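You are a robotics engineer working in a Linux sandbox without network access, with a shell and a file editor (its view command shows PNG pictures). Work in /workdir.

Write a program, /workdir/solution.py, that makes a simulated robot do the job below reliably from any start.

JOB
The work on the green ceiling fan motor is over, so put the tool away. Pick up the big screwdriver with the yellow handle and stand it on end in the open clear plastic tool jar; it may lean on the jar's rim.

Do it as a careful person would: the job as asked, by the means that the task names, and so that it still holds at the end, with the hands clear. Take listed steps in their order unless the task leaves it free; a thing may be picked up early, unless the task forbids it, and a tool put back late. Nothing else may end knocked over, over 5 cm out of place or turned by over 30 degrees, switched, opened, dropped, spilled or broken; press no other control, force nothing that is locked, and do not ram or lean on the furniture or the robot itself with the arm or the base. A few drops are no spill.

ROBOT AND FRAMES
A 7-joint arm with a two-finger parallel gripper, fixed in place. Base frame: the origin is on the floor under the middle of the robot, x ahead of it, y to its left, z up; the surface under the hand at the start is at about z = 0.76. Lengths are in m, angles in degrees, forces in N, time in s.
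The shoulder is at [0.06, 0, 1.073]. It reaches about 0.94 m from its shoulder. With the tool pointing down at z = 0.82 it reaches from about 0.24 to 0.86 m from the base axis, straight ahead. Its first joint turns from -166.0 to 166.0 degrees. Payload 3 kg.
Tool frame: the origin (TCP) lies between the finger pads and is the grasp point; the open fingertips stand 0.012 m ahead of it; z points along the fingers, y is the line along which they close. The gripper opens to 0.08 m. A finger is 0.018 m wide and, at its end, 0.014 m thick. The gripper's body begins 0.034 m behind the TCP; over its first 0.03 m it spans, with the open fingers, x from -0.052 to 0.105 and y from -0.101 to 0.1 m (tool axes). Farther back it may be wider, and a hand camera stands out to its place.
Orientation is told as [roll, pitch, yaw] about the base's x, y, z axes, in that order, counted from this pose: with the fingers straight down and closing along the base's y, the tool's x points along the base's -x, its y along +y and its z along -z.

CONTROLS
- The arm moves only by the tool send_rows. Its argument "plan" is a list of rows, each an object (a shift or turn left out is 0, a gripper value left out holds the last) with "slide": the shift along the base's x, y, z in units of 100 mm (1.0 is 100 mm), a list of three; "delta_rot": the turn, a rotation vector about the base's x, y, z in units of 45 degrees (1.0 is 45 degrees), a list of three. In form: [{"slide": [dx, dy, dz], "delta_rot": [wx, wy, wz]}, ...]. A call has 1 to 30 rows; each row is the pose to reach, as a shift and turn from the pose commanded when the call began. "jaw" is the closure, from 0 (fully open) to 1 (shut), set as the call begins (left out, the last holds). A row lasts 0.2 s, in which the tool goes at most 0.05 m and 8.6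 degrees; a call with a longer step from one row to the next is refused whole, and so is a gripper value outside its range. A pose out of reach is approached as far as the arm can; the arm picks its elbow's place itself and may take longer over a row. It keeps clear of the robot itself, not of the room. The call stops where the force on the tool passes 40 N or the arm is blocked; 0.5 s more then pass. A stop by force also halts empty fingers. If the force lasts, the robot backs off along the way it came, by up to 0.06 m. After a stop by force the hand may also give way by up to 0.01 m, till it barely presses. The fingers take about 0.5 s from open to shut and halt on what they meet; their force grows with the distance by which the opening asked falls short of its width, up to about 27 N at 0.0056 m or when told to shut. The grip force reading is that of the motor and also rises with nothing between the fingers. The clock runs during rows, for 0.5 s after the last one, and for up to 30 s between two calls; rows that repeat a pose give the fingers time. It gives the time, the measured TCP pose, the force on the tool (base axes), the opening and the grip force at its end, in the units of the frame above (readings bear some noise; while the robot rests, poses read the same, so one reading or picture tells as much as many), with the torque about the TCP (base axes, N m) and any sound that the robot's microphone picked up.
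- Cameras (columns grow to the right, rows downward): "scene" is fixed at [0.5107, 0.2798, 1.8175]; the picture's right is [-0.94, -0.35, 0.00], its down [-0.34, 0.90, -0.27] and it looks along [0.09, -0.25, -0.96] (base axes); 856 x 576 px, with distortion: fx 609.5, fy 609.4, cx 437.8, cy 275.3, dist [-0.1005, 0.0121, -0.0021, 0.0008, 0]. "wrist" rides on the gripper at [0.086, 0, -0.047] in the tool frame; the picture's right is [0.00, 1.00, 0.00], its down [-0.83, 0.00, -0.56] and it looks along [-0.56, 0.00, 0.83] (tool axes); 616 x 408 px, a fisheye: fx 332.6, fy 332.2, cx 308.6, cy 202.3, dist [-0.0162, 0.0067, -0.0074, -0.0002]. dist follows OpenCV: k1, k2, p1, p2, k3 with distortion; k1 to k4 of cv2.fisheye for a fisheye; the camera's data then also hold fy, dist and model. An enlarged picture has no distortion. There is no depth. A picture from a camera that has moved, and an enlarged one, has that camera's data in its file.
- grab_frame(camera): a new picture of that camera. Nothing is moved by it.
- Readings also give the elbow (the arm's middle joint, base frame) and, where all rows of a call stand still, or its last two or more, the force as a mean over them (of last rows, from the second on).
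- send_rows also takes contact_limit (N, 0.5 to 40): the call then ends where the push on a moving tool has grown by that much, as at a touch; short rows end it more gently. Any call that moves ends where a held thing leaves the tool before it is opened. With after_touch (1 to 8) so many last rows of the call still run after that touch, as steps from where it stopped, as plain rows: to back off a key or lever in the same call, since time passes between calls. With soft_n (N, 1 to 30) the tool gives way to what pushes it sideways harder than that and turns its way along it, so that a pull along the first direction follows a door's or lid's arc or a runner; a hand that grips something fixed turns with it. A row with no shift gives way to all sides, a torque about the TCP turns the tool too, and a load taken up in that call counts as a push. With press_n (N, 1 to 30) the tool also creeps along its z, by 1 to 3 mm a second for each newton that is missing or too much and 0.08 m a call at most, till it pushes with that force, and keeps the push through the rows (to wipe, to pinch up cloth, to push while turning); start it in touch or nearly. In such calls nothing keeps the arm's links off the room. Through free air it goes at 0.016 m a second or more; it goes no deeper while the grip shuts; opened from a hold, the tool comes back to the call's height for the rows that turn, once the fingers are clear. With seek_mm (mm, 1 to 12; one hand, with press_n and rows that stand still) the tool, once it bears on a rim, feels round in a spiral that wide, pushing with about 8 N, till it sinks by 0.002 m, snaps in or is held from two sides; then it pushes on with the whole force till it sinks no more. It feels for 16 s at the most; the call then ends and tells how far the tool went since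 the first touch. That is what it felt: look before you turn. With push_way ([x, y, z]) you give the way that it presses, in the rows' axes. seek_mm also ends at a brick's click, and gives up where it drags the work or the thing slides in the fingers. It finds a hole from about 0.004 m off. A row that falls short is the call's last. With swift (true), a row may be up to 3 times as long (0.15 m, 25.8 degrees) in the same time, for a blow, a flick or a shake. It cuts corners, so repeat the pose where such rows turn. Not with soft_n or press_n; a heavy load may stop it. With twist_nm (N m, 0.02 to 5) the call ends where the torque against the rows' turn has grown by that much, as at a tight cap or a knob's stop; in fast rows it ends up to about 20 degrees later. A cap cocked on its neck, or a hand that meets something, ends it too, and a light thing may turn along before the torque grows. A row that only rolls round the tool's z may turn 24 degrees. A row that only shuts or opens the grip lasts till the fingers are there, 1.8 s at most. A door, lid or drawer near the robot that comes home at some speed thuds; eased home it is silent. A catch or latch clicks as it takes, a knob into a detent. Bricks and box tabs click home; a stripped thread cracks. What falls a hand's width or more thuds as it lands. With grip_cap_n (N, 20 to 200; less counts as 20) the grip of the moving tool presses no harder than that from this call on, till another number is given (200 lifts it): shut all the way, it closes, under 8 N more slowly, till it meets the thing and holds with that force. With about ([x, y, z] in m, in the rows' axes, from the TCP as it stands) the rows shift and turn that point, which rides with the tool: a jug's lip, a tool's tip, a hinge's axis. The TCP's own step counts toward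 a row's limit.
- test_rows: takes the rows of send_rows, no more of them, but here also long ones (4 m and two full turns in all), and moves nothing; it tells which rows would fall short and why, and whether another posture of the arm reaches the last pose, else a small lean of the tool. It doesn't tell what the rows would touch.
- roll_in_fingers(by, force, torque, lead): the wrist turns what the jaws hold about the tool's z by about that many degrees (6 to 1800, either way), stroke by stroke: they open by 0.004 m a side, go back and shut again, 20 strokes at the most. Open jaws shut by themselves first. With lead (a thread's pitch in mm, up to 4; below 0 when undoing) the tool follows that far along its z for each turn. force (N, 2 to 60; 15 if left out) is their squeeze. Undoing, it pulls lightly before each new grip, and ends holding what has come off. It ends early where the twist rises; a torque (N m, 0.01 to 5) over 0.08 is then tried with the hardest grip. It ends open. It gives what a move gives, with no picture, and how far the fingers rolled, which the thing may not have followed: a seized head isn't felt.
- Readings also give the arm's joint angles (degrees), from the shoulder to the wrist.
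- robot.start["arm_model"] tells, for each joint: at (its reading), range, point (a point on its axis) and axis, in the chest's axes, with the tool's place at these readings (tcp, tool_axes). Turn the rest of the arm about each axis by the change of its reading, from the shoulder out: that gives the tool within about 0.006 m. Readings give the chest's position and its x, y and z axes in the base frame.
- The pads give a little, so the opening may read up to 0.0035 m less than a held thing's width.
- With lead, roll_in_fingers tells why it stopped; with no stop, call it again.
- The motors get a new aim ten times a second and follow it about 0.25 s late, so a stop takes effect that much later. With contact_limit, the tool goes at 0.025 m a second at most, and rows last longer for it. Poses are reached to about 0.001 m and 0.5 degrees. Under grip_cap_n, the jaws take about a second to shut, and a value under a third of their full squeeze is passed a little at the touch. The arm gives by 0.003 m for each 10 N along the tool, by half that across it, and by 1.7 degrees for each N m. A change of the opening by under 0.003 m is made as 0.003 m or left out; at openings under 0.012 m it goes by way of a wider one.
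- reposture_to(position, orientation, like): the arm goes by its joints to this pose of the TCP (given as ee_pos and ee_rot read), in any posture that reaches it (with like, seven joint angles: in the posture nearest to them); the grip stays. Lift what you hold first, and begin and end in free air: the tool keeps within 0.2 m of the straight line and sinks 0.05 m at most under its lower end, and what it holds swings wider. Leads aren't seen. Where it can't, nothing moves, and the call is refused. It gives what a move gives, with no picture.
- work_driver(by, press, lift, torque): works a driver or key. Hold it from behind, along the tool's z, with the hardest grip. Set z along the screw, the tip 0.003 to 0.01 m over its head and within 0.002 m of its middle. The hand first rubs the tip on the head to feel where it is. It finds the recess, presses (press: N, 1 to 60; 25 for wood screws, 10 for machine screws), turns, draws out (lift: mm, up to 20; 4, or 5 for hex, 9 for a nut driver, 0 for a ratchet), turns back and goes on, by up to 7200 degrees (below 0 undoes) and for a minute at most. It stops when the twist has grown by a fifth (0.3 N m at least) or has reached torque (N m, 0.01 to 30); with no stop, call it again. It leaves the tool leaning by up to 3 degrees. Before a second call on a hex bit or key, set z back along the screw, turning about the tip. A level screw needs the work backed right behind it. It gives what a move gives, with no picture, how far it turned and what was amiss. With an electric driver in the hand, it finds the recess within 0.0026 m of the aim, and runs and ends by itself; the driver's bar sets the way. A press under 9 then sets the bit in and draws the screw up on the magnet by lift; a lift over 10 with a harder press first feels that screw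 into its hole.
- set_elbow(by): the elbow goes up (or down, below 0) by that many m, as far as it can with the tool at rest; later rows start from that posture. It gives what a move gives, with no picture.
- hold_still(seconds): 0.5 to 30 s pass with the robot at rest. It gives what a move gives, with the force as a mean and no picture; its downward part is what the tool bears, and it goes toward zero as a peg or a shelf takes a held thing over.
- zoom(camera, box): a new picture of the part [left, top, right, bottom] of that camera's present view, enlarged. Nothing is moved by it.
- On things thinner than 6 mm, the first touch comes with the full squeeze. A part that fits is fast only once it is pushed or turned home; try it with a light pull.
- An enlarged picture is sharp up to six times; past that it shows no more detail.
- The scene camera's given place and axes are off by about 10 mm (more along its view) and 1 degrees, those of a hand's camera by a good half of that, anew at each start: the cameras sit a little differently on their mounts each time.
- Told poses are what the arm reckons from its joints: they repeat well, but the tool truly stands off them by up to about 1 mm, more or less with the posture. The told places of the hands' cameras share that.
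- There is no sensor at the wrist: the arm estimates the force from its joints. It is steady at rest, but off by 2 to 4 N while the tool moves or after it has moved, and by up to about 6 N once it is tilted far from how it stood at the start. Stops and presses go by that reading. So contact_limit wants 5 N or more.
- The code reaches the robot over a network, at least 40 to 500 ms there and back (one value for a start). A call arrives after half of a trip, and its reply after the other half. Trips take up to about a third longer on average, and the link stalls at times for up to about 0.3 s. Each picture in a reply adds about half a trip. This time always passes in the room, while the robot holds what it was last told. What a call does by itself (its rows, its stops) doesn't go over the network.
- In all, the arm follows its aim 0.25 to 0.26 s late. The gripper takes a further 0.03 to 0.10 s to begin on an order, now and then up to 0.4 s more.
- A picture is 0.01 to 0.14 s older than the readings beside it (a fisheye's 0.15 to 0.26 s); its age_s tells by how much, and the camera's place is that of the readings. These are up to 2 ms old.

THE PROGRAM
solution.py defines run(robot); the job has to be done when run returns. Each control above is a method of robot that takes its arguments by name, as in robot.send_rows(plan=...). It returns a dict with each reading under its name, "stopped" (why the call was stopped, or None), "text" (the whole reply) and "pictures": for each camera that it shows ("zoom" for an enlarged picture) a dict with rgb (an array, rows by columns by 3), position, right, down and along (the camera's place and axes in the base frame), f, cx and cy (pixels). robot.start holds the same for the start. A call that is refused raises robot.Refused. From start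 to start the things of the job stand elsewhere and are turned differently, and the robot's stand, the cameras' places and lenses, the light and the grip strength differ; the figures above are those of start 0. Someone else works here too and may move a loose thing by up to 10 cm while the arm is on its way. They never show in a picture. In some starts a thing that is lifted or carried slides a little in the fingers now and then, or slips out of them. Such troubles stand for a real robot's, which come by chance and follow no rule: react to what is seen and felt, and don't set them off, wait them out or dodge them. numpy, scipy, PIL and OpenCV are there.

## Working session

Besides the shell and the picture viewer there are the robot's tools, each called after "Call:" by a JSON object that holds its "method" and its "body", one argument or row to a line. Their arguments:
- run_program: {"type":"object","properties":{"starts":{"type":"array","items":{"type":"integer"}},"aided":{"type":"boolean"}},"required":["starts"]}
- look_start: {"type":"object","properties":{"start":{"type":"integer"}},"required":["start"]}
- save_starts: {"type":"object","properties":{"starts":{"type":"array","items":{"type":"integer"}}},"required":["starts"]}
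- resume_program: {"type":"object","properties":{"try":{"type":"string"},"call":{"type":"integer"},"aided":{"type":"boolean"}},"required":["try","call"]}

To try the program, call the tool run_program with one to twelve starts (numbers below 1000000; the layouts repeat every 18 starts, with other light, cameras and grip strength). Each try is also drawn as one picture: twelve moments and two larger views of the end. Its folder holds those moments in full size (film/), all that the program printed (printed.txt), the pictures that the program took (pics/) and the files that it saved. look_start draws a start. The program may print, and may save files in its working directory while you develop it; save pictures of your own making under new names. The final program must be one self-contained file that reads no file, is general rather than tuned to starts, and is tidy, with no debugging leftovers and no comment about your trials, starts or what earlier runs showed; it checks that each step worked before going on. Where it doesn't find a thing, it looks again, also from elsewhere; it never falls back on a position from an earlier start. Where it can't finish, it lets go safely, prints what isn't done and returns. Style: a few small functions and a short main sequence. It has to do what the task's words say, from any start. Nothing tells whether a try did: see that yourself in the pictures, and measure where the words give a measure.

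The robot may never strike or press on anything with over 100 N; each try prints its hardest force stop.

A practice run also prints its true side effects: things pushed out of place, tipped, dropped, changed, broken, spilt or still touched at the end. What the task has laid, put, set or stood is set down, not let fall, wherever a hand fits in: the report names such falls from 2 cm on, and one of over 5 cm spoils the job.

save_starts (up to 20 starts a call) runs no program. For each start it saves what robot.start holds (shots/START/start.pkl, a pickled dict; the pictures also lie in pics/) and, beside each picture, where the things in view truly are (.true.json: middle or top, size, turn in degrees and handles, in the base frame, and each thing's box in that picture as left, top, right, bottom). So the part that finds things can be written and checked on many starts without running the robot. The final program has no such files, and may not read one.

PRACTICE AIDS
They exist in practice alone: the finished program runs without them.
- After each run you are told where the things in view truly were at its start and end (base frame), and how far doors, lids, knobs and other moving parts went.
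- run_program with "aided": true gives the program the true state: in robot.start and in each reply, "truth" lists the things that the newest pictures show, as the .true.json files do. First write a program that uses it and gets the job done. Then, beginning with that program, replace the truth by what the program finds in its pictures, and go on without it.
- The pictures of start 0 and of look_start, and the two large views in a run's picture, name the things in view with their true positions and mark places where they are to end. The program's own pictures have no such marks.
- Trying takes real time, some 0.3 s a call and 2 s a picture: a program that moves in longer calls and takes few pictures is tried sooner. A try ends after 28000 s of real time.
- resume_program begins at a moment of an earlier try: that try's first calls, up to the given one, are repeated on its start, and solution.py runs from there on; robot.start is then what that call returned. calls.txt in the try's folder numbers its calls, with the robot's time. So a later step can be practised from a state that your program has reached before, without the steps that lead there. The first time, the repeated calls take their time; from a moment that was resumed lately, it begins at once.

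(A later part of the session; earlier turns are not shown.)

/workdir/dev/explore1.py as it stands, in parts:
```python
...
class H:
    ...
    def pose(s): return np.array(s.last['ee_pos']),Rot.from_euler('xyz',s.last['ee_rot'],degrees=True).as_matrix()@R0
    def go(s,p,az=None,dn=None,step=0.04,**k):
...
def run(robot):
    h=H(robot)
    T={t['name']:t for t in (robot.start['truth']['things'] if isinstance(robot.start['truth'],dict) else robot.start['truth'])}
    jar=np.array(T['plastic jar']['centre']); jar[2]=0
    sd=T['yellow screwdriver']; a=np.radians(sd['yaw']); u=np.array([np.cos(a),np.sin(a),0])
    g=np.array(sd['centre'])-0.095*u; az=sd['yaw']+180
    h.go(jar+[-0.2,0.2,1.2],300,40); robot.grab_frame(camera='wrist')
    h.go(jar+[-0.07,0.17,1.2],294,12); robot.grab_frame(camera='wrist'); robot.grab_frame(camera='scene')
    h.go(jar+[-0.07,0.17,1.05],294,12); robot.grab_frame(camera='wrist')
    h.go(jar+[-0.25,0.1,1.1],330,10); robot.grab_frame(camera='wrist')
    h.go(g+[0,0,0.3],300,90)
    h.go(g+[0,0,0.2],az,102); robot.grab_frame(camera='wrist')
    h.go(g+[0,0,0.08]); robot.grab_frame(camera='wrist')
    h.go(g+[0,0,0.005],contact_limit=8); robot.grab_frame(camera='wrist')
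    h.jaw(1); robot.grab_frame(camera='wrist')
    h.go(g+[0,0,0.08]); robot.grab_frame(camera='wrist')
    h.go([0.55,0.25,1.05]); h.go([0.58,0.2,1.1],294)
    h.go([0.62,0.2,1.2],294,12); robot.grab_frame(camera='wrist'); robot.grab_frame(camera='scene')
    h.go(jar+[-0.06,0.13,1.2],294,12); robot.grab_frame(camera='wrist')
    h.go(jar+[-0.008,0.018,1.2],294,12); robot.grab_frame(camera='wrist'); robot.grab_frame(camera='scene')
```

Call:
{"method": "run_program", "body": {
  "starts": [0],
  "aided": true
}}

```text
start 0: the program ran to its end; ended at 39 s after 30 calls; force stops 0; side effects: big screwdriver is still touched; picture: runs/002_start0/film.png
truly, at the start (base frame, m): yellow screwdriver middle [0.596, 0.272, 0.772], turned -40.0 degrees; plastic jar middle [0.815, -0.033, 0.85], turned -90.0 degrees
truly, at the end (base frame, m): yellow screwdriver middle [0.81, -0.02, 1.104], turned 51.0 degrees; plastic jar middle [0.815, -0.033, 0.85], turned -90.0 degrees; blue stool middle [0.946, -0.247, 0.985], turned -75.0 degrees; green screwdriver middle [0.824, -0.031, 0.814], turned 103.0 degrees; centre punch middle [0.81, -0.035, 0.802], turned 104.0 degrees; wire connector middle [0.785, -0.055, 0.772], turned -90.0 degrees; old bearing middle [0.781, -0.025, 0.769], turned -90.0 degrees; hex nut middle [0.852, -0.019, 0.767], turned -40.0 degrees; hex nut middle [0.841, -0.045, 0.767], turned -90.0 degrees; hex nut middle [0.804, -0.067, 0.767], turned -65.0 degrees; big spanner middle [0.796, 0.047, 0.766], turned -177.0 degrees
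truly, parts that move: blue pliers handle turns from 0 (shut) to 32 (open) degrees: 0 at the start, 0 to 0 on the way, 0 at the end; red pliers handle turns from 0 (shut) to 32 (open) degrees: -0 at the start, -0 to -0 on the way, -0 at the end; green motor shaft turns from 0 (shut) to 360 (open) degrees: -0 at the start, -0 to -0 on the way, -0 at the end
3] | chest axes: [[1.0, 0.0, -0.0001], [0.0, 1.0, 0.0], [0.0001, 0.0, 1.0]] []
go [0.55 0.25 1.05] 140.0 102 -> time: 27.2 | ee_pos: [0.55, 0.2501, 1.0504] | ee_rot: [0.2, -12.1, -40.0] | contact_force: [0.0, -0.2, -1.6] | wrist_torque: [0.14, 0.03, 0.0] | width: 0.0226 | grasp_force: 26.6 | joint angles: [42.6, -0.4, -12.6, 123.5, -14.2, 53.4, 78.1] | elbow: [0.1298, 0.04, 1.3899] | joints allow a turn about the tool's z of: [40.0, -280.0] | chest position: [-0.0, 0.0, 1.073] | chest axes: [[1.0, -0.0001, -0.0001], [0.0001, 1.0, 0.0], [0.0001, 0.0, 1.0]] []
go [0.58 0.2  1.1 ] 294 102 -> time: 32.0 | ee_pos: [0.5803, 0.1993, 1.0997] | ee_rot: [0.0, -11.9, 113.7] | contact_force: [-0.5, 0.5, -1.2] | wrist_torque: [-0.01, 0.15, 0.2] | width: 0.0226 | grasp_force: 27.1 | joint angles: [39.1, 1.3, -21.9, 112.9, 13.3, 67.9, -101.7] | elbow: [0.1438, 0.029, 1.3868] | joints allow a turn about the tool's z of: [220.0, -100.0] | chest position: [-0.0, 0.0, 1.073] | chest axes: [[1.0, 0.0, 0.0], [0.0, 1.0, 0.0], [0.0, 0.0, 1.0]] []
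go [0.62 0.2  1.2 ] 294 12 -> time: 35.3 | ee_pos: [0.6198, 0.2017, 1.2011] | ee_rot: [0.7, 78.4, 114.7] | contact_force: [-0.1, 0.1, -3.0] | wrist_torque: [-0.35, -0.26, -0.04] | width: 0.0226 | grasp_force: 27.4 | joint angles: [59.6, 14.0, -21.8, 101.0, -68.7, 96.1, -64.1] | elbow: [0.1631, 0.1151, 1.361] | joints allow a turn about the tool's z of: [180.0, -140.0] | chest position: [-0.0, 0.0, 1.073] | chest axes: [[1.0, 0.0, 0.0], [0.0, 1.0, 0.0001], [0.0, -0.0001, 1.0]] []
go [0.755 0.097 1.2  ] 294 12 -> time: 37.1 | ee_pos: [0.7547, 0.0954, 1.1994] | ee_rot: [0.3, 77.7, 114.3] | contact_force: [0.5, 0.1, -2.0] | wrist_torque: [-0.13, 0.14, -0.07] | width: 0.0226 | grasp_force: 26.9 | joint angles: [44.7, 25.6, -26.7, 87.3, -69.0, 78.6, -71.8] | elbow: [0.23, 0.1162, 1.326] | joints allow a turn about the tool's z of: [190.0, -130.0] | chest position: [-0.0001, 0.0, 1.073] | chest axes: [[1.0, 0.0, 0.0001], [0.0, 1.0, 0.0], [-0.0001, 0.0, 1.0]] []
go [ 0.807 -0.015  1.2  ] 294 12 -> time: 38.6 | ee_pos: [0.8074, -0.0141, 1.1996] | ee_rot: [0.4, 77.8, 114.5] | contact_force: [0.4, -0.2, -2.5] | wrist_torque: [-0.33, 0.0, -0.07] | width: 0.0226 | grasp_force: 27.0 | joint angles: [34.2, 29.2, -29.3, 83.4, -69.8, 66.6, -74.8] | elbow: [0.2618, 0.0882, 1.314] | joints allow a turn about the tool's z of: [240.0, -130.0] | chest position: [-0.0001, 0.0, 1.073] | chest axes: [[1.0, 0.0, 0.0001], [0.0, 1.0, 0.0], [-0.0001, 0.0, 1.0]] []
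```

View /workdir/runs/002_start0/film.png

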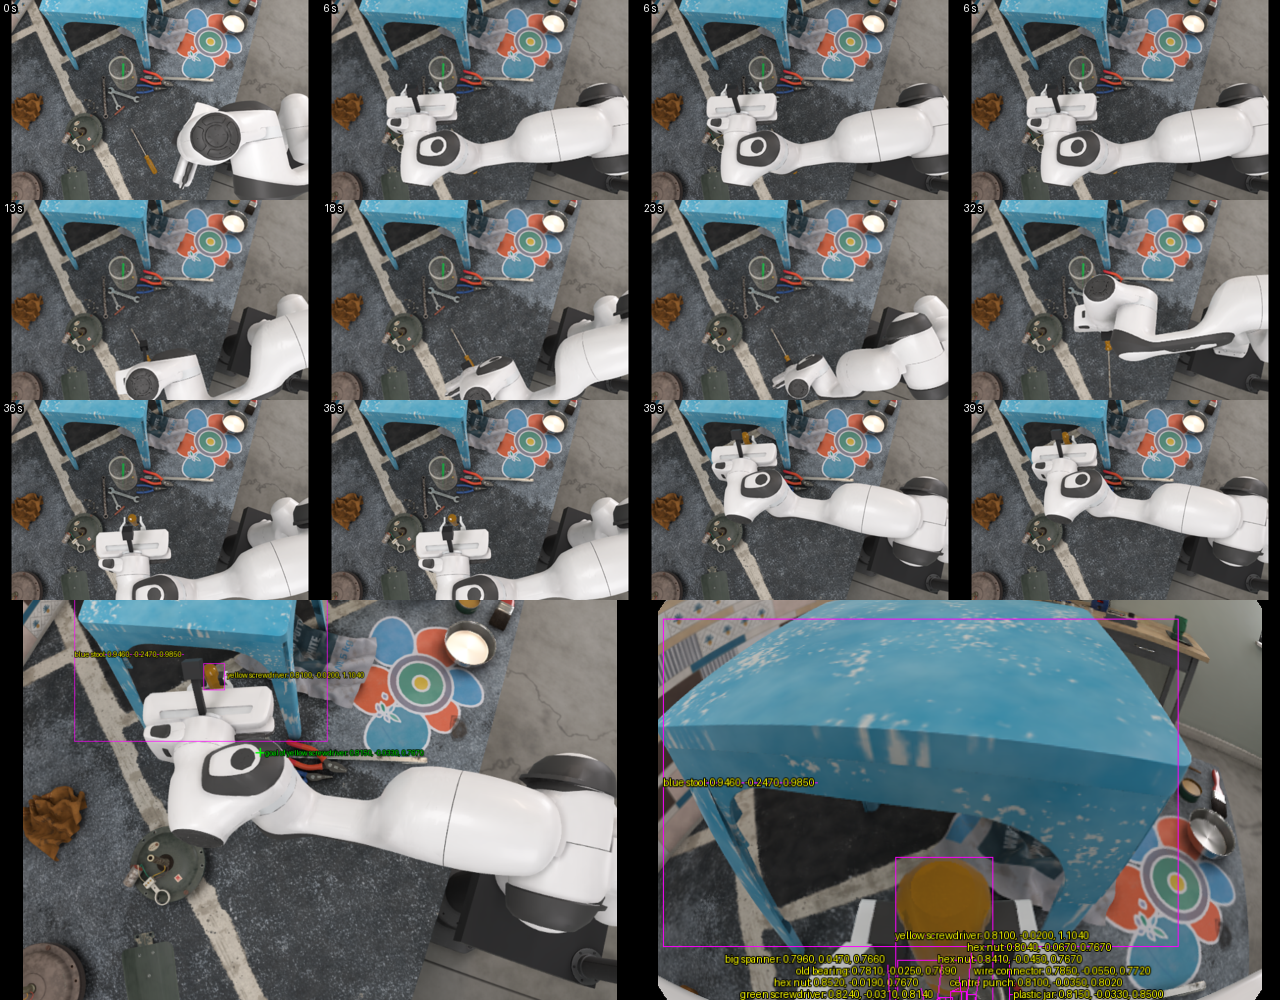

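```bash
cd /workdir/runs/002_start0; ls . pics film; cat calls.txt | cut -c1-150; cut -c1-330 printed.txt | head -12; cd /workdir; cat > dev/mont.py <<'E'
import sys,cv2,numpy as np
out,cols,sc=sys.argv[1],int(sys.argv[2]),float(sys.argv[3])
ims=[]
for f in sys.argv[4:]:
    im=cv2.imread(f); 
    if ims: im=cv2.resize(im,(ims[0].shape[1],ims[0].shape[0]),interpolation=cv2.INTER_AREA if im.shape[1]>ims[0].shape[1] else cv2.INTER_CUBIC)
    else: im=cv2.resize(im,None,fx=sc,fy=sc,interpolation=cv2.INTER_AREA if sc<1 else cv2.INTER_CUBIC)
    cv2.putText(im,'/'.join(f.split('/')[-3:]).replace('pics/',''),(4,14),0,0.45,(0,255,255),1); ims.append(im)
while len(ims)%cols: ims.append(ims[0]*0)
cv2.imwrite(out,np.vstack([np.hstack(ims[i:i+cols]) for i in range(0,len(ims),cols)]))
E
python3 dev/mont.py pics/a.png 3 1 runs/002_start0/pics/*wrist.png
```

```text
.:
calls.txt
film
film.png
pics
printed.txt
solution.py

film:
00_0s.png
01_6s.png
02_6s.png
03_6s.png
04_13s.png
05_18s.png
06_23s.png
07_32s.png
08_36s.png
09_36s.png
10_39s.png
11_39s.png

pics:
000_scene.json
000_scene.png
000_wrist.json
000_wrist.png
002_wrist.json
002_wrist.png
005_wrist.json
005_wrist.png
006_scene.json
006_scene.png
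008_wrist.json
008_wrist.png
010_wrist.json
010_wrist.png
015_wrist.json
015_wrist.png
017_wrist.json
017_wrist.png
020_wrist.json
020_wrist.png
022_wrist.json
022_wrist.png
024_wrist.json
024_wrist.png
029_wrist.json
029_wrist.png
030_scene.json
030_scene.png
032_wrist.json
032_wrist.png
034_wrist.json
034_wrist.png
035_scene.json
035_scene.png
1 4.2 s send_rows
2 4.2 s grab_frame
3 5.8 s send_rows
4 5.9 s grab_frame
5 6.0 s grab_frame
6 7.5 s send_rows
7 7.5 s grab_frame
8 9.3 s send_rows
9 9.4 s grab_frame
10 12.5 s send_rows
11 17.6 s send_rows
12 17.7 s grab_frame
13 19.1 s send_rows
14 19.1 s grab_frame
15 22.8 s send_rows
16 22.9 s grab_frame
17 24.1 s send_rows
18 24.1 s grab_frame
19 25.1 s send_rows
20 25.2 s grab_frame
21 27.2 s send_rows
22 32.0 s send_rows
23 35.3 s send_rows
24 35.4 s grab_frame
25 35.5 s grab_frame
26 37.1 s send_rows
27 37.2 s grab_frame
28 38.6 s send_rows
29 38.7 s grab_frame
30 38.8 s grab_frame
go [0.615 0.167 1.2  ] 300 40 -> time: 4.2 | ee_pos: [0.6145, 0.1672, 1.2008] | ee_rot: [0.0, 49.9, 119.8] | contact_force: [1.0, 0.2, -0.5] | wrist_torque: [-0.33, -0.01, -0.11] | width: 0.0801 | grasp_force: 0.1 | joint angles: [28.9, 1.1, 2.6, 106.4, -51.0, 80.1, -75.5] | elbow: [0.1351, 0.0459, 1.3869] | joints allow a turn 
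go [0.745 0.137 1.2  ] 294 12 -> time: 5.8 | ee_pos: [0.7451, 0.1373, 1.1985] | ee_rot: [0.8, 77.7, 114.9] | contact_force: [1.5, -0.5, -2.8] | wrist_torque: [-0.49, -0.18, 0.09] | width: 0.0801 | grasp_force: 0.1 | joint angles: [29.5, 25.5, -2.0, 84.1, -76.4, 89.1, -70.4] | elbow: [0.2449, 0.1011, 1.3231] | joints allow a turn
go [0.745 0.137 1.05 ] 294 12 -> time: 7.5 | ee_pos: [0.7454, 0.1363, 1.0509] | ee_rot: [-0.7, 78.7, 113.3] | contact_force: [1.4, -0.4, -1.3] | wrist_torque: [-0.29, -0.01, -0.02] | width: 0.0801 | grasp_force: 0.0 | joint angles: [29.6, 34.3, -2.6, 89.9, -77.5, 85.7, -55.8] | elbow: [0.2758, 0.1182, 1.2868] | joints allow a tu
go [0.565 0.067 1.1  ] 330 10 -> time: 9.3 | ee_pos: [0.5649, 0.0672, 1.0993] | ee_rot: [-0.3, 79.7, 150.0] | contact_force: [0.6, -0.6, -2.7] | wrist_torque: [-0.31, -0.03, 0.14] | width: 0.0801 | grasp_force: 0.1 | joint angles: [25.5, -16.7, -5.6, 149.5, -112.6, 55.1, -44.2] | elbow: [0.0529, -0.0121, 1.3992] | joints allow a
go [0.523 0.333 1.072] 300 90 -> time: 12.5 | ee_pos: [0.5231, 0.3339, 1.0728] | ee_rot: [0.2, 0.0, 120.1] | contact_force: [-0.5, -0.8, -0.7] | wrist_torque: [0.14, -0.06, 0.09] | width: 0.0801 | grasp_force: 0.0 | joint angles: [36.2, 4.0, -0.5, 113.2, 0.1, 62.9, -84.4] | elbow: [0.145, 0.0608, 1.3821] | joints allow a turn ab
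go [0.523 0.333 0.972] 140.0 102 -> time: 17.6 | ee_pos: [0.5233, 0.3325, 0.9721] | ee_rot: [0.0, -12.1, -40.1] | contact_force: [0.5, -0.4, 0.4] | wrist_torque: [0.13, 0.07, 0.06] | width: 0.0801 | grasp_force: 0.1 | joint angles: [48.7, 9.8, -10.7, 122.6, -13.9, 46.1, 87.8] | elbow: [0.1598, 0.0901, 1.371] | joints allow a tur
go [0.523 0.333 0.852] 140.0 102 -> time: 19.1 | ee_pos: [0.5234, 0.3334, 0.8518] | ee_rot: [0.0, -12.1, -40.2] | contact_force: [-0.1, -1.2, 0.0] | wrist_torque: [0.06, 0.11, 0.17] | width: 0.0801 | grasp_force: 0.1 | joint angles: [47.8, 23.1, -10.5, 124.5, -15.0, 31.2, 91.1] | elbow: [0.2041, 0.137, 1.332] | joints allow a tu
go [0.523 0.333 0.777] 140.0 102 -> time: 22.8 | ee_pos: [0.523, 0.3328, 0.7774] | ee_rot: [0.1, -12.0, -39.7] | contact_force: [-0.2, -0.6, 0.8] | wrist_torque: [0.09, 0.04, 0.35] | width: 0.0801 | grasp_force: 0.1 | joint angles: [47.7, 33.1, -10.7, 122.6, -15.4, 23.0, 92.7] | elbow: [0.233, 0.1681, 1.2931] | joints allow a tu
jaw time: 24.1 | ee_pos: [0.523, 0.3327, 0.7774] | ee_rot: [0.1, -12.1, -39.7] | contact_force: [-0.4, -0.6, 0.8] | mean force: [-0.44, -0.61, 0.86] | wrist_torque: [0.09, 0.05, 0.35] | width: 0.0226 | grasp_force: 27.1 | joint angles: [47.7, 33.1, -10.7, 122.7, -15.5, 23.0, 92.7] | elbow: [0.233, 0.1681, 1.2931] | joints allow 
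go [0.523 0.333 0.852] 140.0 102 -> time: 25.1 | ee_pos: [0.523, 0.3328, 0.851] | ee_rot: [-0.3, -11.8, -40.0] | contact_force: [-0.3, -0.7, -1.4] | wrist_torque: [0.27, -0.12, 0.07] | width: 0.0226 | grasp_force: 26.7 | joint angles: [47.7, 23.2, -10.3, 124.4, -14.6, 31.6, 90.6] | elbow: [0.2049, 0.137, 1.332] | joints allow a 
go [0.55 0.25 1.05] 140.0 102 -> time: 27.2 | ee_pos: [0.55, 0.2501, 1.0504] | ee_rot: [0.2, -12.1, -40.0] | contact_force: [0.0, -0.2, -1.6] | wrist_torque: [0.14, 0.03, 0.0] | width: 0.0226 | grasp_force: 26.6 | joint angles: [42.6, -0.4, -12.6, 123.5, -14.2, 53.4, 78.1] | elbow: [0.1298, 0.04, 1.3899] | joints allow a turn ab
go [0.58 0.2  1.1 ] 294 102 -> time: 32.0 | ee_pos: [0.5803, 0.1993, 1.0997] | ee_rot: [0.0, -11.9, 113.7] | contact_force: [-0.5, 0.5, -1.2] | wrist_torque: [-0.01, 0.15, 0.2] | width: 0.0226 | grasp_force: 27.1 | joint angles: [39.1, 1.3, -21.9, 112.9, 13.3, 67.9, -101.7] | elbow: [0.1438, 0.029, 1.3868] | joints allow a turn 
```

View /workdir/pics/a.png

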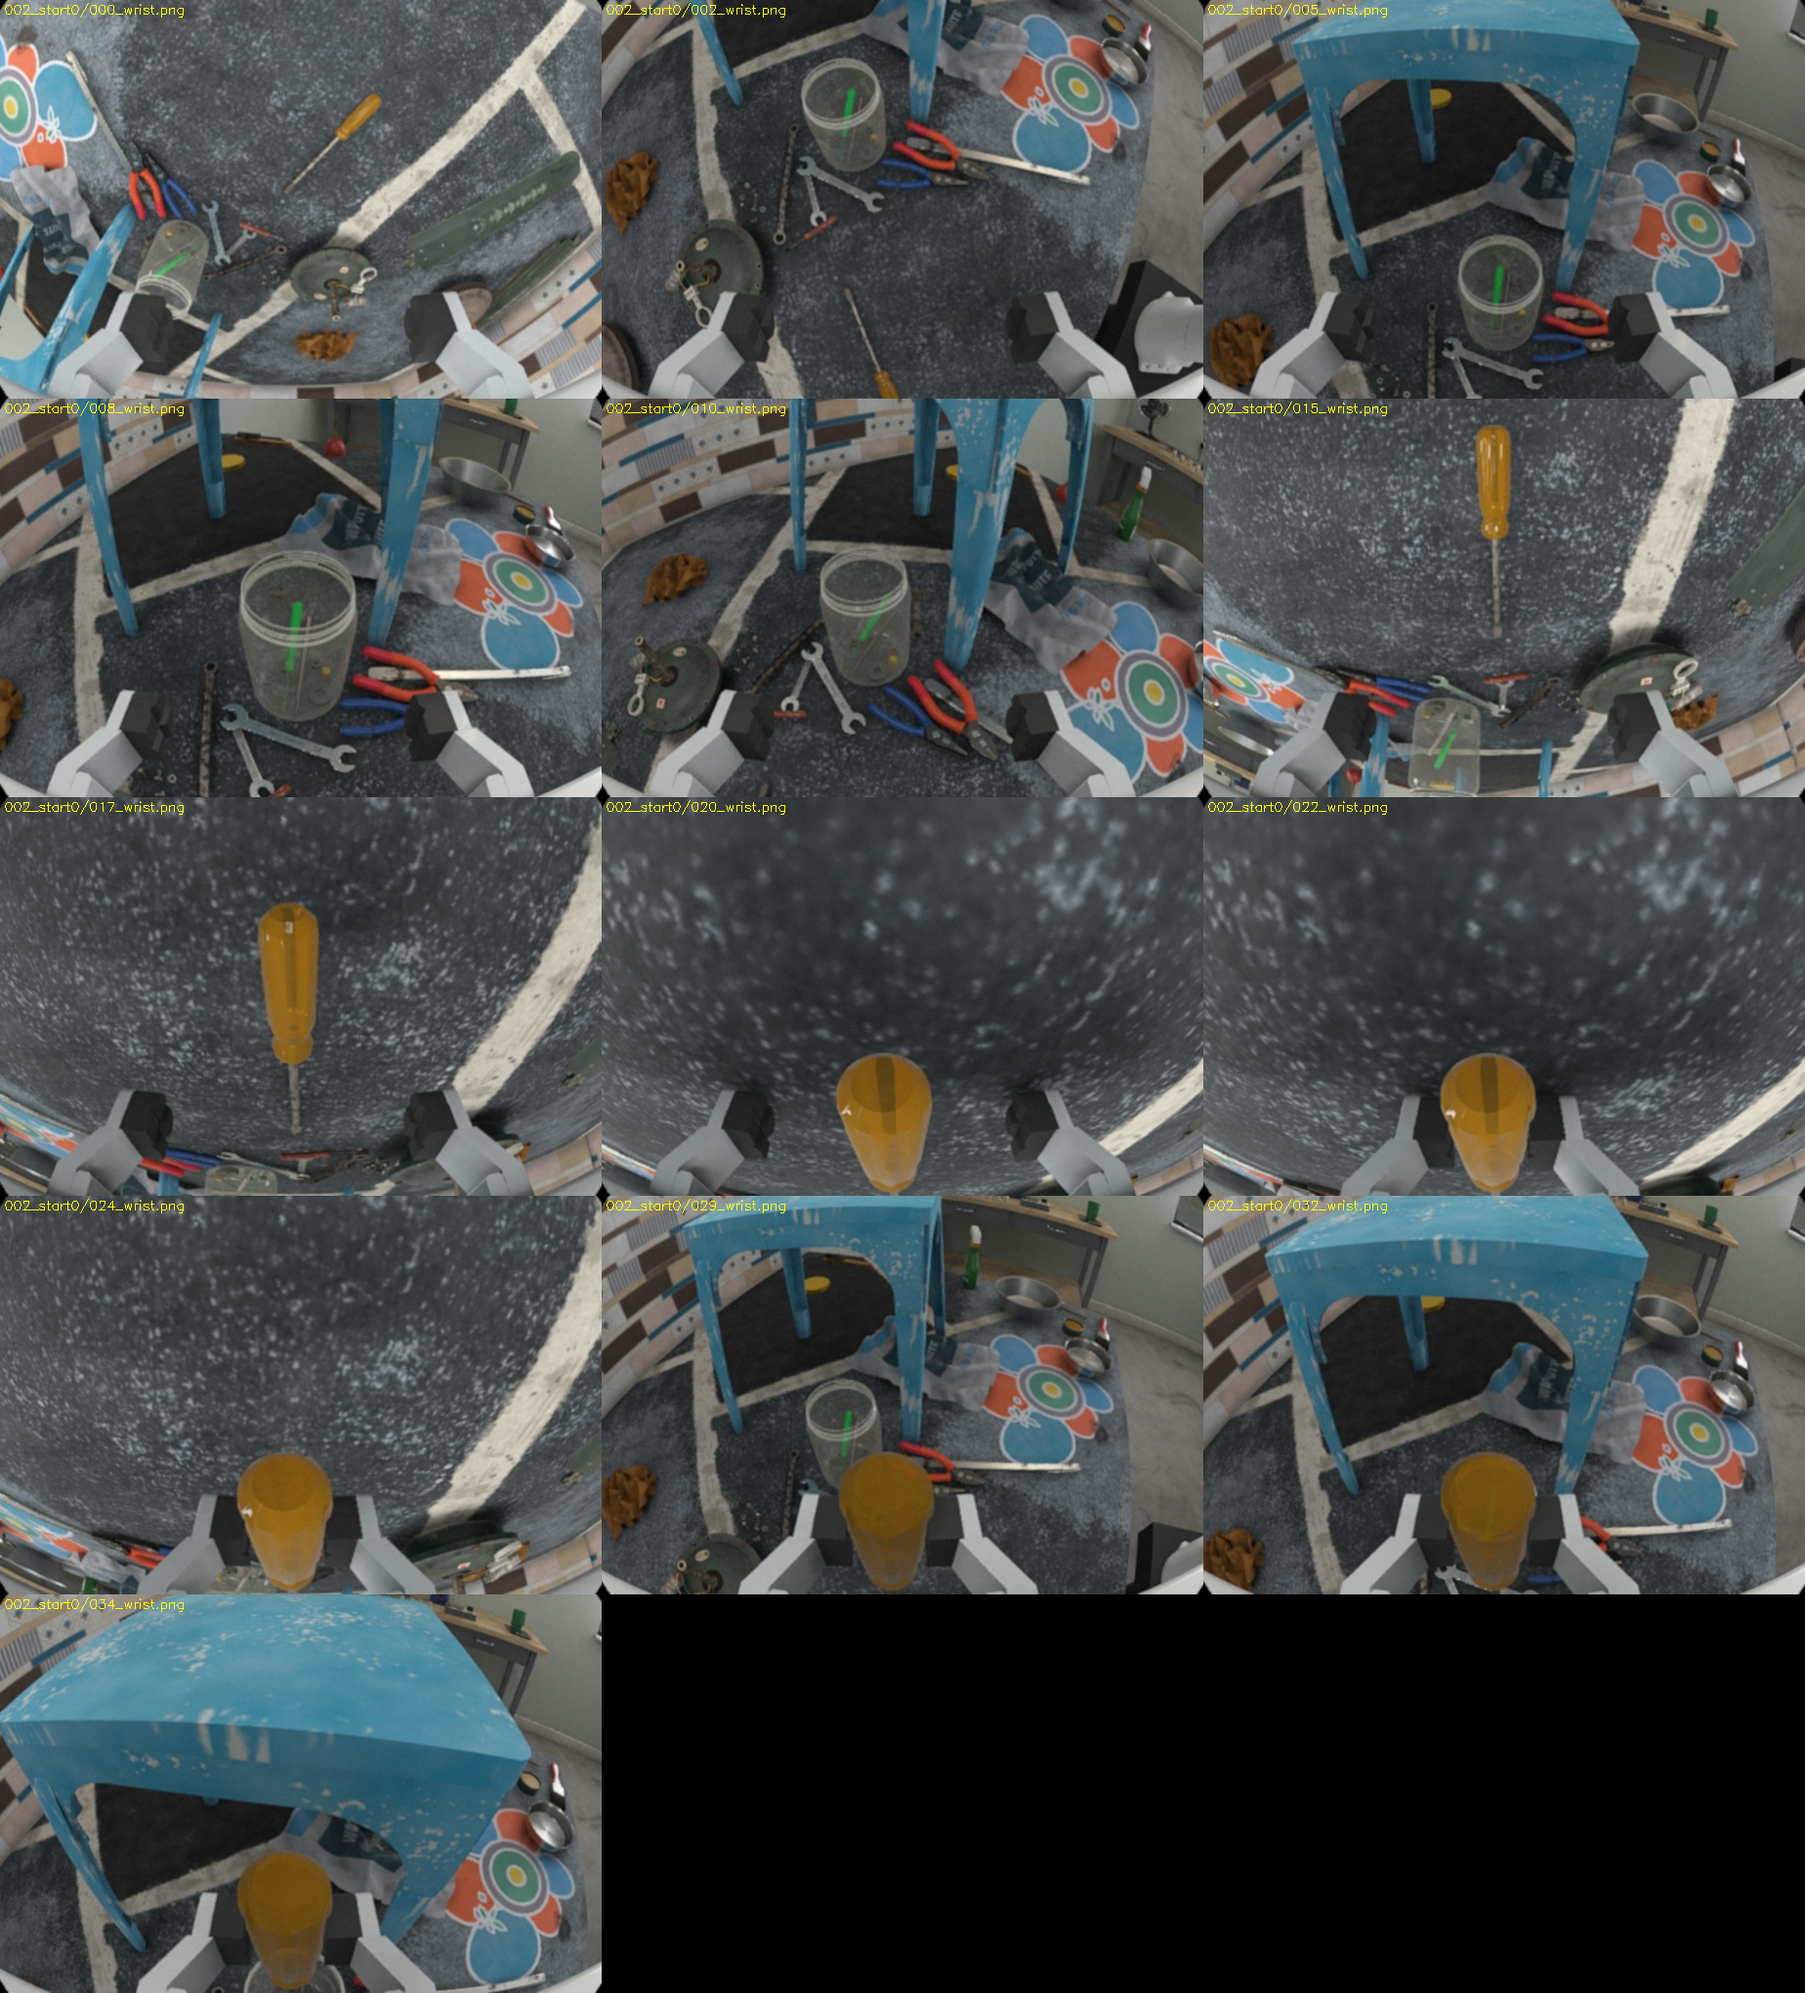

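```bash
cd /workdir; python3 - <<'E'
s=open('dev/explore1.py').read()
s=s[:s.index('    h.go(jar+[-0.2,0.2,1.2]')]+'''
    def look(z=None):
        robot.hold_still(seconds=0.5); robot.grab_frame(camera='wrist')
        if z: robot.zoom(camera='wrist',box=z)
    h.go(jar+[-0.2,0.2,1.2],294,40); look()
    h.go(jar+[-0.07,0.17,1.1],294,40); look()
    h.go(jar+[-0.016,0.037,1.04],294,40); look([208,180,408,380])
    h.go(jar+[-0.016,0.037,1.0],294,45); look([188,150,428,390])
    h.go(jar+[-0.07,0.17,1.1],294,40)
    h.go(g+[0,0,0.3],300,90)
    h.go(g+[0,0,0.2],az,102); look([200,10,400,260])
    h.go(g+[0,0,0.12]); look([200,10,400,360])
    h.go([0.55,0.25,1.2],300,90)
    h.go([0.55,0.2,1.3],294,0)
    p0,Ra=h.pose(); ax=Ra[:,2]
    r=robot.send_rows(plan=[{'delta_rot':list(ax*k*7.5/45)} for k in range(1,13)]); print(r['text'])
    robot.hold_still(seconds=0.5); robot.grab_frame(camera='scene')
    r=robot.send_rows(plan=[{'delta_rot':list(ax*k*7.5/45)} for k in range(1,13)]); print(r['text'])
    robot.hold_still(seconds=0.5); robot.grab_frame(camera='scene')
'''
open('solution.py','w').write(s)
E
```

```text
(no output)
```

Call:
{"method": "run_program", "body": {
  "starts": [0],
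  "aided": true
}}

```text
start 0: the program ran to its end; ended at 42 s after 32 calls; force stops 0; side effects: none; picture: runs/003_start0/film.png
truly, at the start (base frame, m): yellow screwdriver middle [0.596, 0.272, 0.772], turned -40.0 degrees; plastic jar middle [0.815, -0.033, 0.85], turned -90.0 degrees
truly, at the end (base frame, m): yellow screwdriver middle [0.596, 0.272, 0.772], turned -40.0 degrees; plastic jar middle [0.815, -0.033, 0.85], turned -90.0 degrees
truly, parts that move: green motor shaft turns from 0 (shut) to 360 (open) degrees: -0 at the start, -0 to -0 on the way, -0 at the end; blue pliers handle turns from 0 (shut) to 32 (open) degrees: 0 at the start, 0 to 0 on the way, 0 at the end
17.8, 46.7, 90.6] | elbow: [0.1692, 0.0778, 1.3709] | joints allow a turn about the tool's z of: [30.0, -300.0] | chest position: [-0.0, 0.0, 1.073] | chest axes: [[1.0, 0.0, 0.0], [0.0, 1.0, 0.0], [0.0, 0.0, 1.0]] []
go [0.523 0.333 0.892] 140.0 102 -> time: 23.8 | ee_pos: [0.5227, 0.3328, 0.8917] | ee_rot: [0.1, -12.0, -40.0] | contact_force: [0.1, -1.5, -0.2] | wrist_torque: [0.3, 0.06, 0.15] | width: 0.0801 | grasp_force: 0.0 | joint angles: [34.9, 17.9, 2.7, 124.4, -21.1, 36.9, 94.3] | elbow: [0.2019, 0.1029, 1.3479] | joints allow a turn about the tool's z of: [30.0, -330.0] | chest position: [-0.0001, -0.0001, 1.073] | chest axes: [[1.0, 0.0, 0.0001], [0.0, 1.0, 0.0001], [-0.0001, -0.0001, 1.0]] []
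go [0.55 0.25 1.2 ] 300 90 -> time: 30.1 | ee_pos: [0.5499, 0.2496, 1.2004] | ee_rot: [-0.2, -0.2, 120.3] | contact_force: [-0.2, 0.0, -1.3] | wrist_torque: [0.04, -0.05, -0.15] | width: 0.0801 | grasp_force: 0.0 | joint angles: [19.1, -2.6, 7.6, 102.5, 0.5, 79.8, -93.7] | elbow: [0.1199, 0.0319, 1.392] | joints allow a turn about the tool's z of: [210.0, -110.0] | chest position: [-0.0, 0.0, 1.073] | chest axes: [[1.0, 0.0, 0.0], [0.0, 1.0, 0.0], [0.0, 0.0, 1.0]] []
go [0.55 0.2  1.3 ] 294 0 -> time: 33.4 | ee_pos: [0.5506, 0.2011, 1.2997] | ee_rot: [115.5, 90.0, -130.6] | contact_force: [1.6, -0.5, -2.4] | wrist_torque: [-0.51, -0.08, -0.16] | width: 0.0801 | grasp_force: 0.0 | joint angles: [28.3, 3.1, 19.4, 106.9, -82.5, 112.6, -68.5] | elbow: [0.131, 0.069, 1.3842] | joints allow a turn about the tool's z of: [180.0, -140.0] | chest position: [-0.0, 0.0, 1.073] | chest axes: [[1.0, 0.0, 0.0], [0.0, 1.0, 0.0], [0.0, 0.0, 1.0]] []
time: 36.4
ee_pos: [0.5506, 0.2009, 1.2995]
ee_rot: [-90.0, -0.2, 24.0]
contact_force: [1.3, -0.5, -3.2]
wrist_torque: [-0.44, -0.19, -0.12]
width: 0.0801
grasp_force: 0.0
joint angles: [28.4, 2.9, 19.2, 107.1, -82.5, 112.4, 21.8]
elbow: [0.13, 0.0691, 1.3848]
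joints allow a turn about the tool's z of: [90.0, -230.0]
chest position: [-0.0, 0.0, 1.073]
chest axes: [[1.0, 0.0, 0.0], [0.0, 1.0, 0.0], [0.0, 0.0, 1.0]]
time: 40.6
ee_pos: [0.5506, 0.2008, 1.2994]
ee_rot: [32.8, -89.8, -98.7]
contact_force: [-0.2, -0.4, -1.8]
wrist_torque: [-0.18, -0.03, 0.18]
width: 0.0801
grasp_force: 0.2
joint angles: [28.5, 2.8, 19.1, 107.1, -82.3, 112.2, 111.7]
elbow: [0.129, 0.0679, 1.385]
joints allow a turn about the tool's z of: [0.0, -320.0]
chest position: [-0.0, 0.0, 1.073]
chest axes: [[1.0, 0.0, 0.0], [0.0, 1.0, 0.0], [0.0, 0.0, 1.0]]
```

```bash
cd /workdir; ls runs/003_start0/pics; cat runs/003_start0/pics/*zoom.json; python3 -c "
import cv2,glob
for f in sorted(glob.glob('runs/003_start0/pics/*zoom.png')): print(f,cv2.imread(f).shape)
import numpy as np
ims=[cv2.imread(f) for f in sorted(glob.glob('runs/003_start0/pics/*zoom.png'))]
ims=[cv2.resize(i,(int(i.shape[1]*560/i.shape[0]),560)) for i in ims]
cv2.imwrite('pics/b.png',np.hstack(ims))
"; python3 dev/mont.py pics/a.png 2 1 $(ls runs/003_start0/pics/*scene.png | tail -2) $(ls runs/003_start0/pics/*wrist.png | sed -n 3,4p)
```

```text
000_scene.json
000_scene.png
000_wrist.json
000_wrist.png
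004_wrist.json
004_wrist.png
007_wrist.json
007_wrist.png
011_wrist.json
011_wrist.png
012_zoom.json
012_zoom.png
015_wrist.json
015_wrist.png
016_zoom.json
016_zoom.png
023_wrist.json
023_wrist.png
024_zoom.json
024_zoom.png
027_wrist.json
027_wrist.png
028_zoom.json
028_zoom.png
035_scene.json
035_scene.png
038_scene.json
038_scene.png
{"position": [0.8047, -0.0134, 1.1358], "right": [-0.9149, -0.4036, 0.0002], "down": [-0.3888, 0.8812, -0.2689], "along": [0.1084, -0.2461, -0.9632], "f": 886.1, "cx": 309.8, "cy": 64.4, "age_s": 0.204}{"position": [0.8091, -0.0207, 1.0939], "right": [-0.9119, -0.4105, 0.0004], "down": [-0.4033, 0.8959, -0.1863], "along": [0.0761, -0.17, -0.9825], "f": 715.1, "cx": 309.4, "cy": 126.2, "age_s": 0.214}{"position": [0.4508, 0.3927, 1.001], "right": [0.6428, 0.766, 0.0013], "down": [0.5302, -0.4461, 0.7211], "along": [0.553, -0.4627, -0.6929], "f": 707.4, "cx": 331.0, "cy": 486.8, "age_s": 0.216}{"position": [0.4493, 0.3932, 0.9211], "right": [0.6428, 0.7661, 0.0017], "down": [0.5303, -0.4464, 0.7208], "along": [0.5529, -0.4624, -0.6931], "f": 501.9, "cx": 324.3, "cy": 345.4, "age_s": 0.2}runs/003_start0/pics/012_zoom.png (616, 616, 3)
runs/003_start0/pics/016_zoom.png (616, 616, 3)
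runs/003_start0/pics/024_zoom.png (616, 616, 3)
runs/003_start0/pics/028_zoom.png (616, 616, 3)
```

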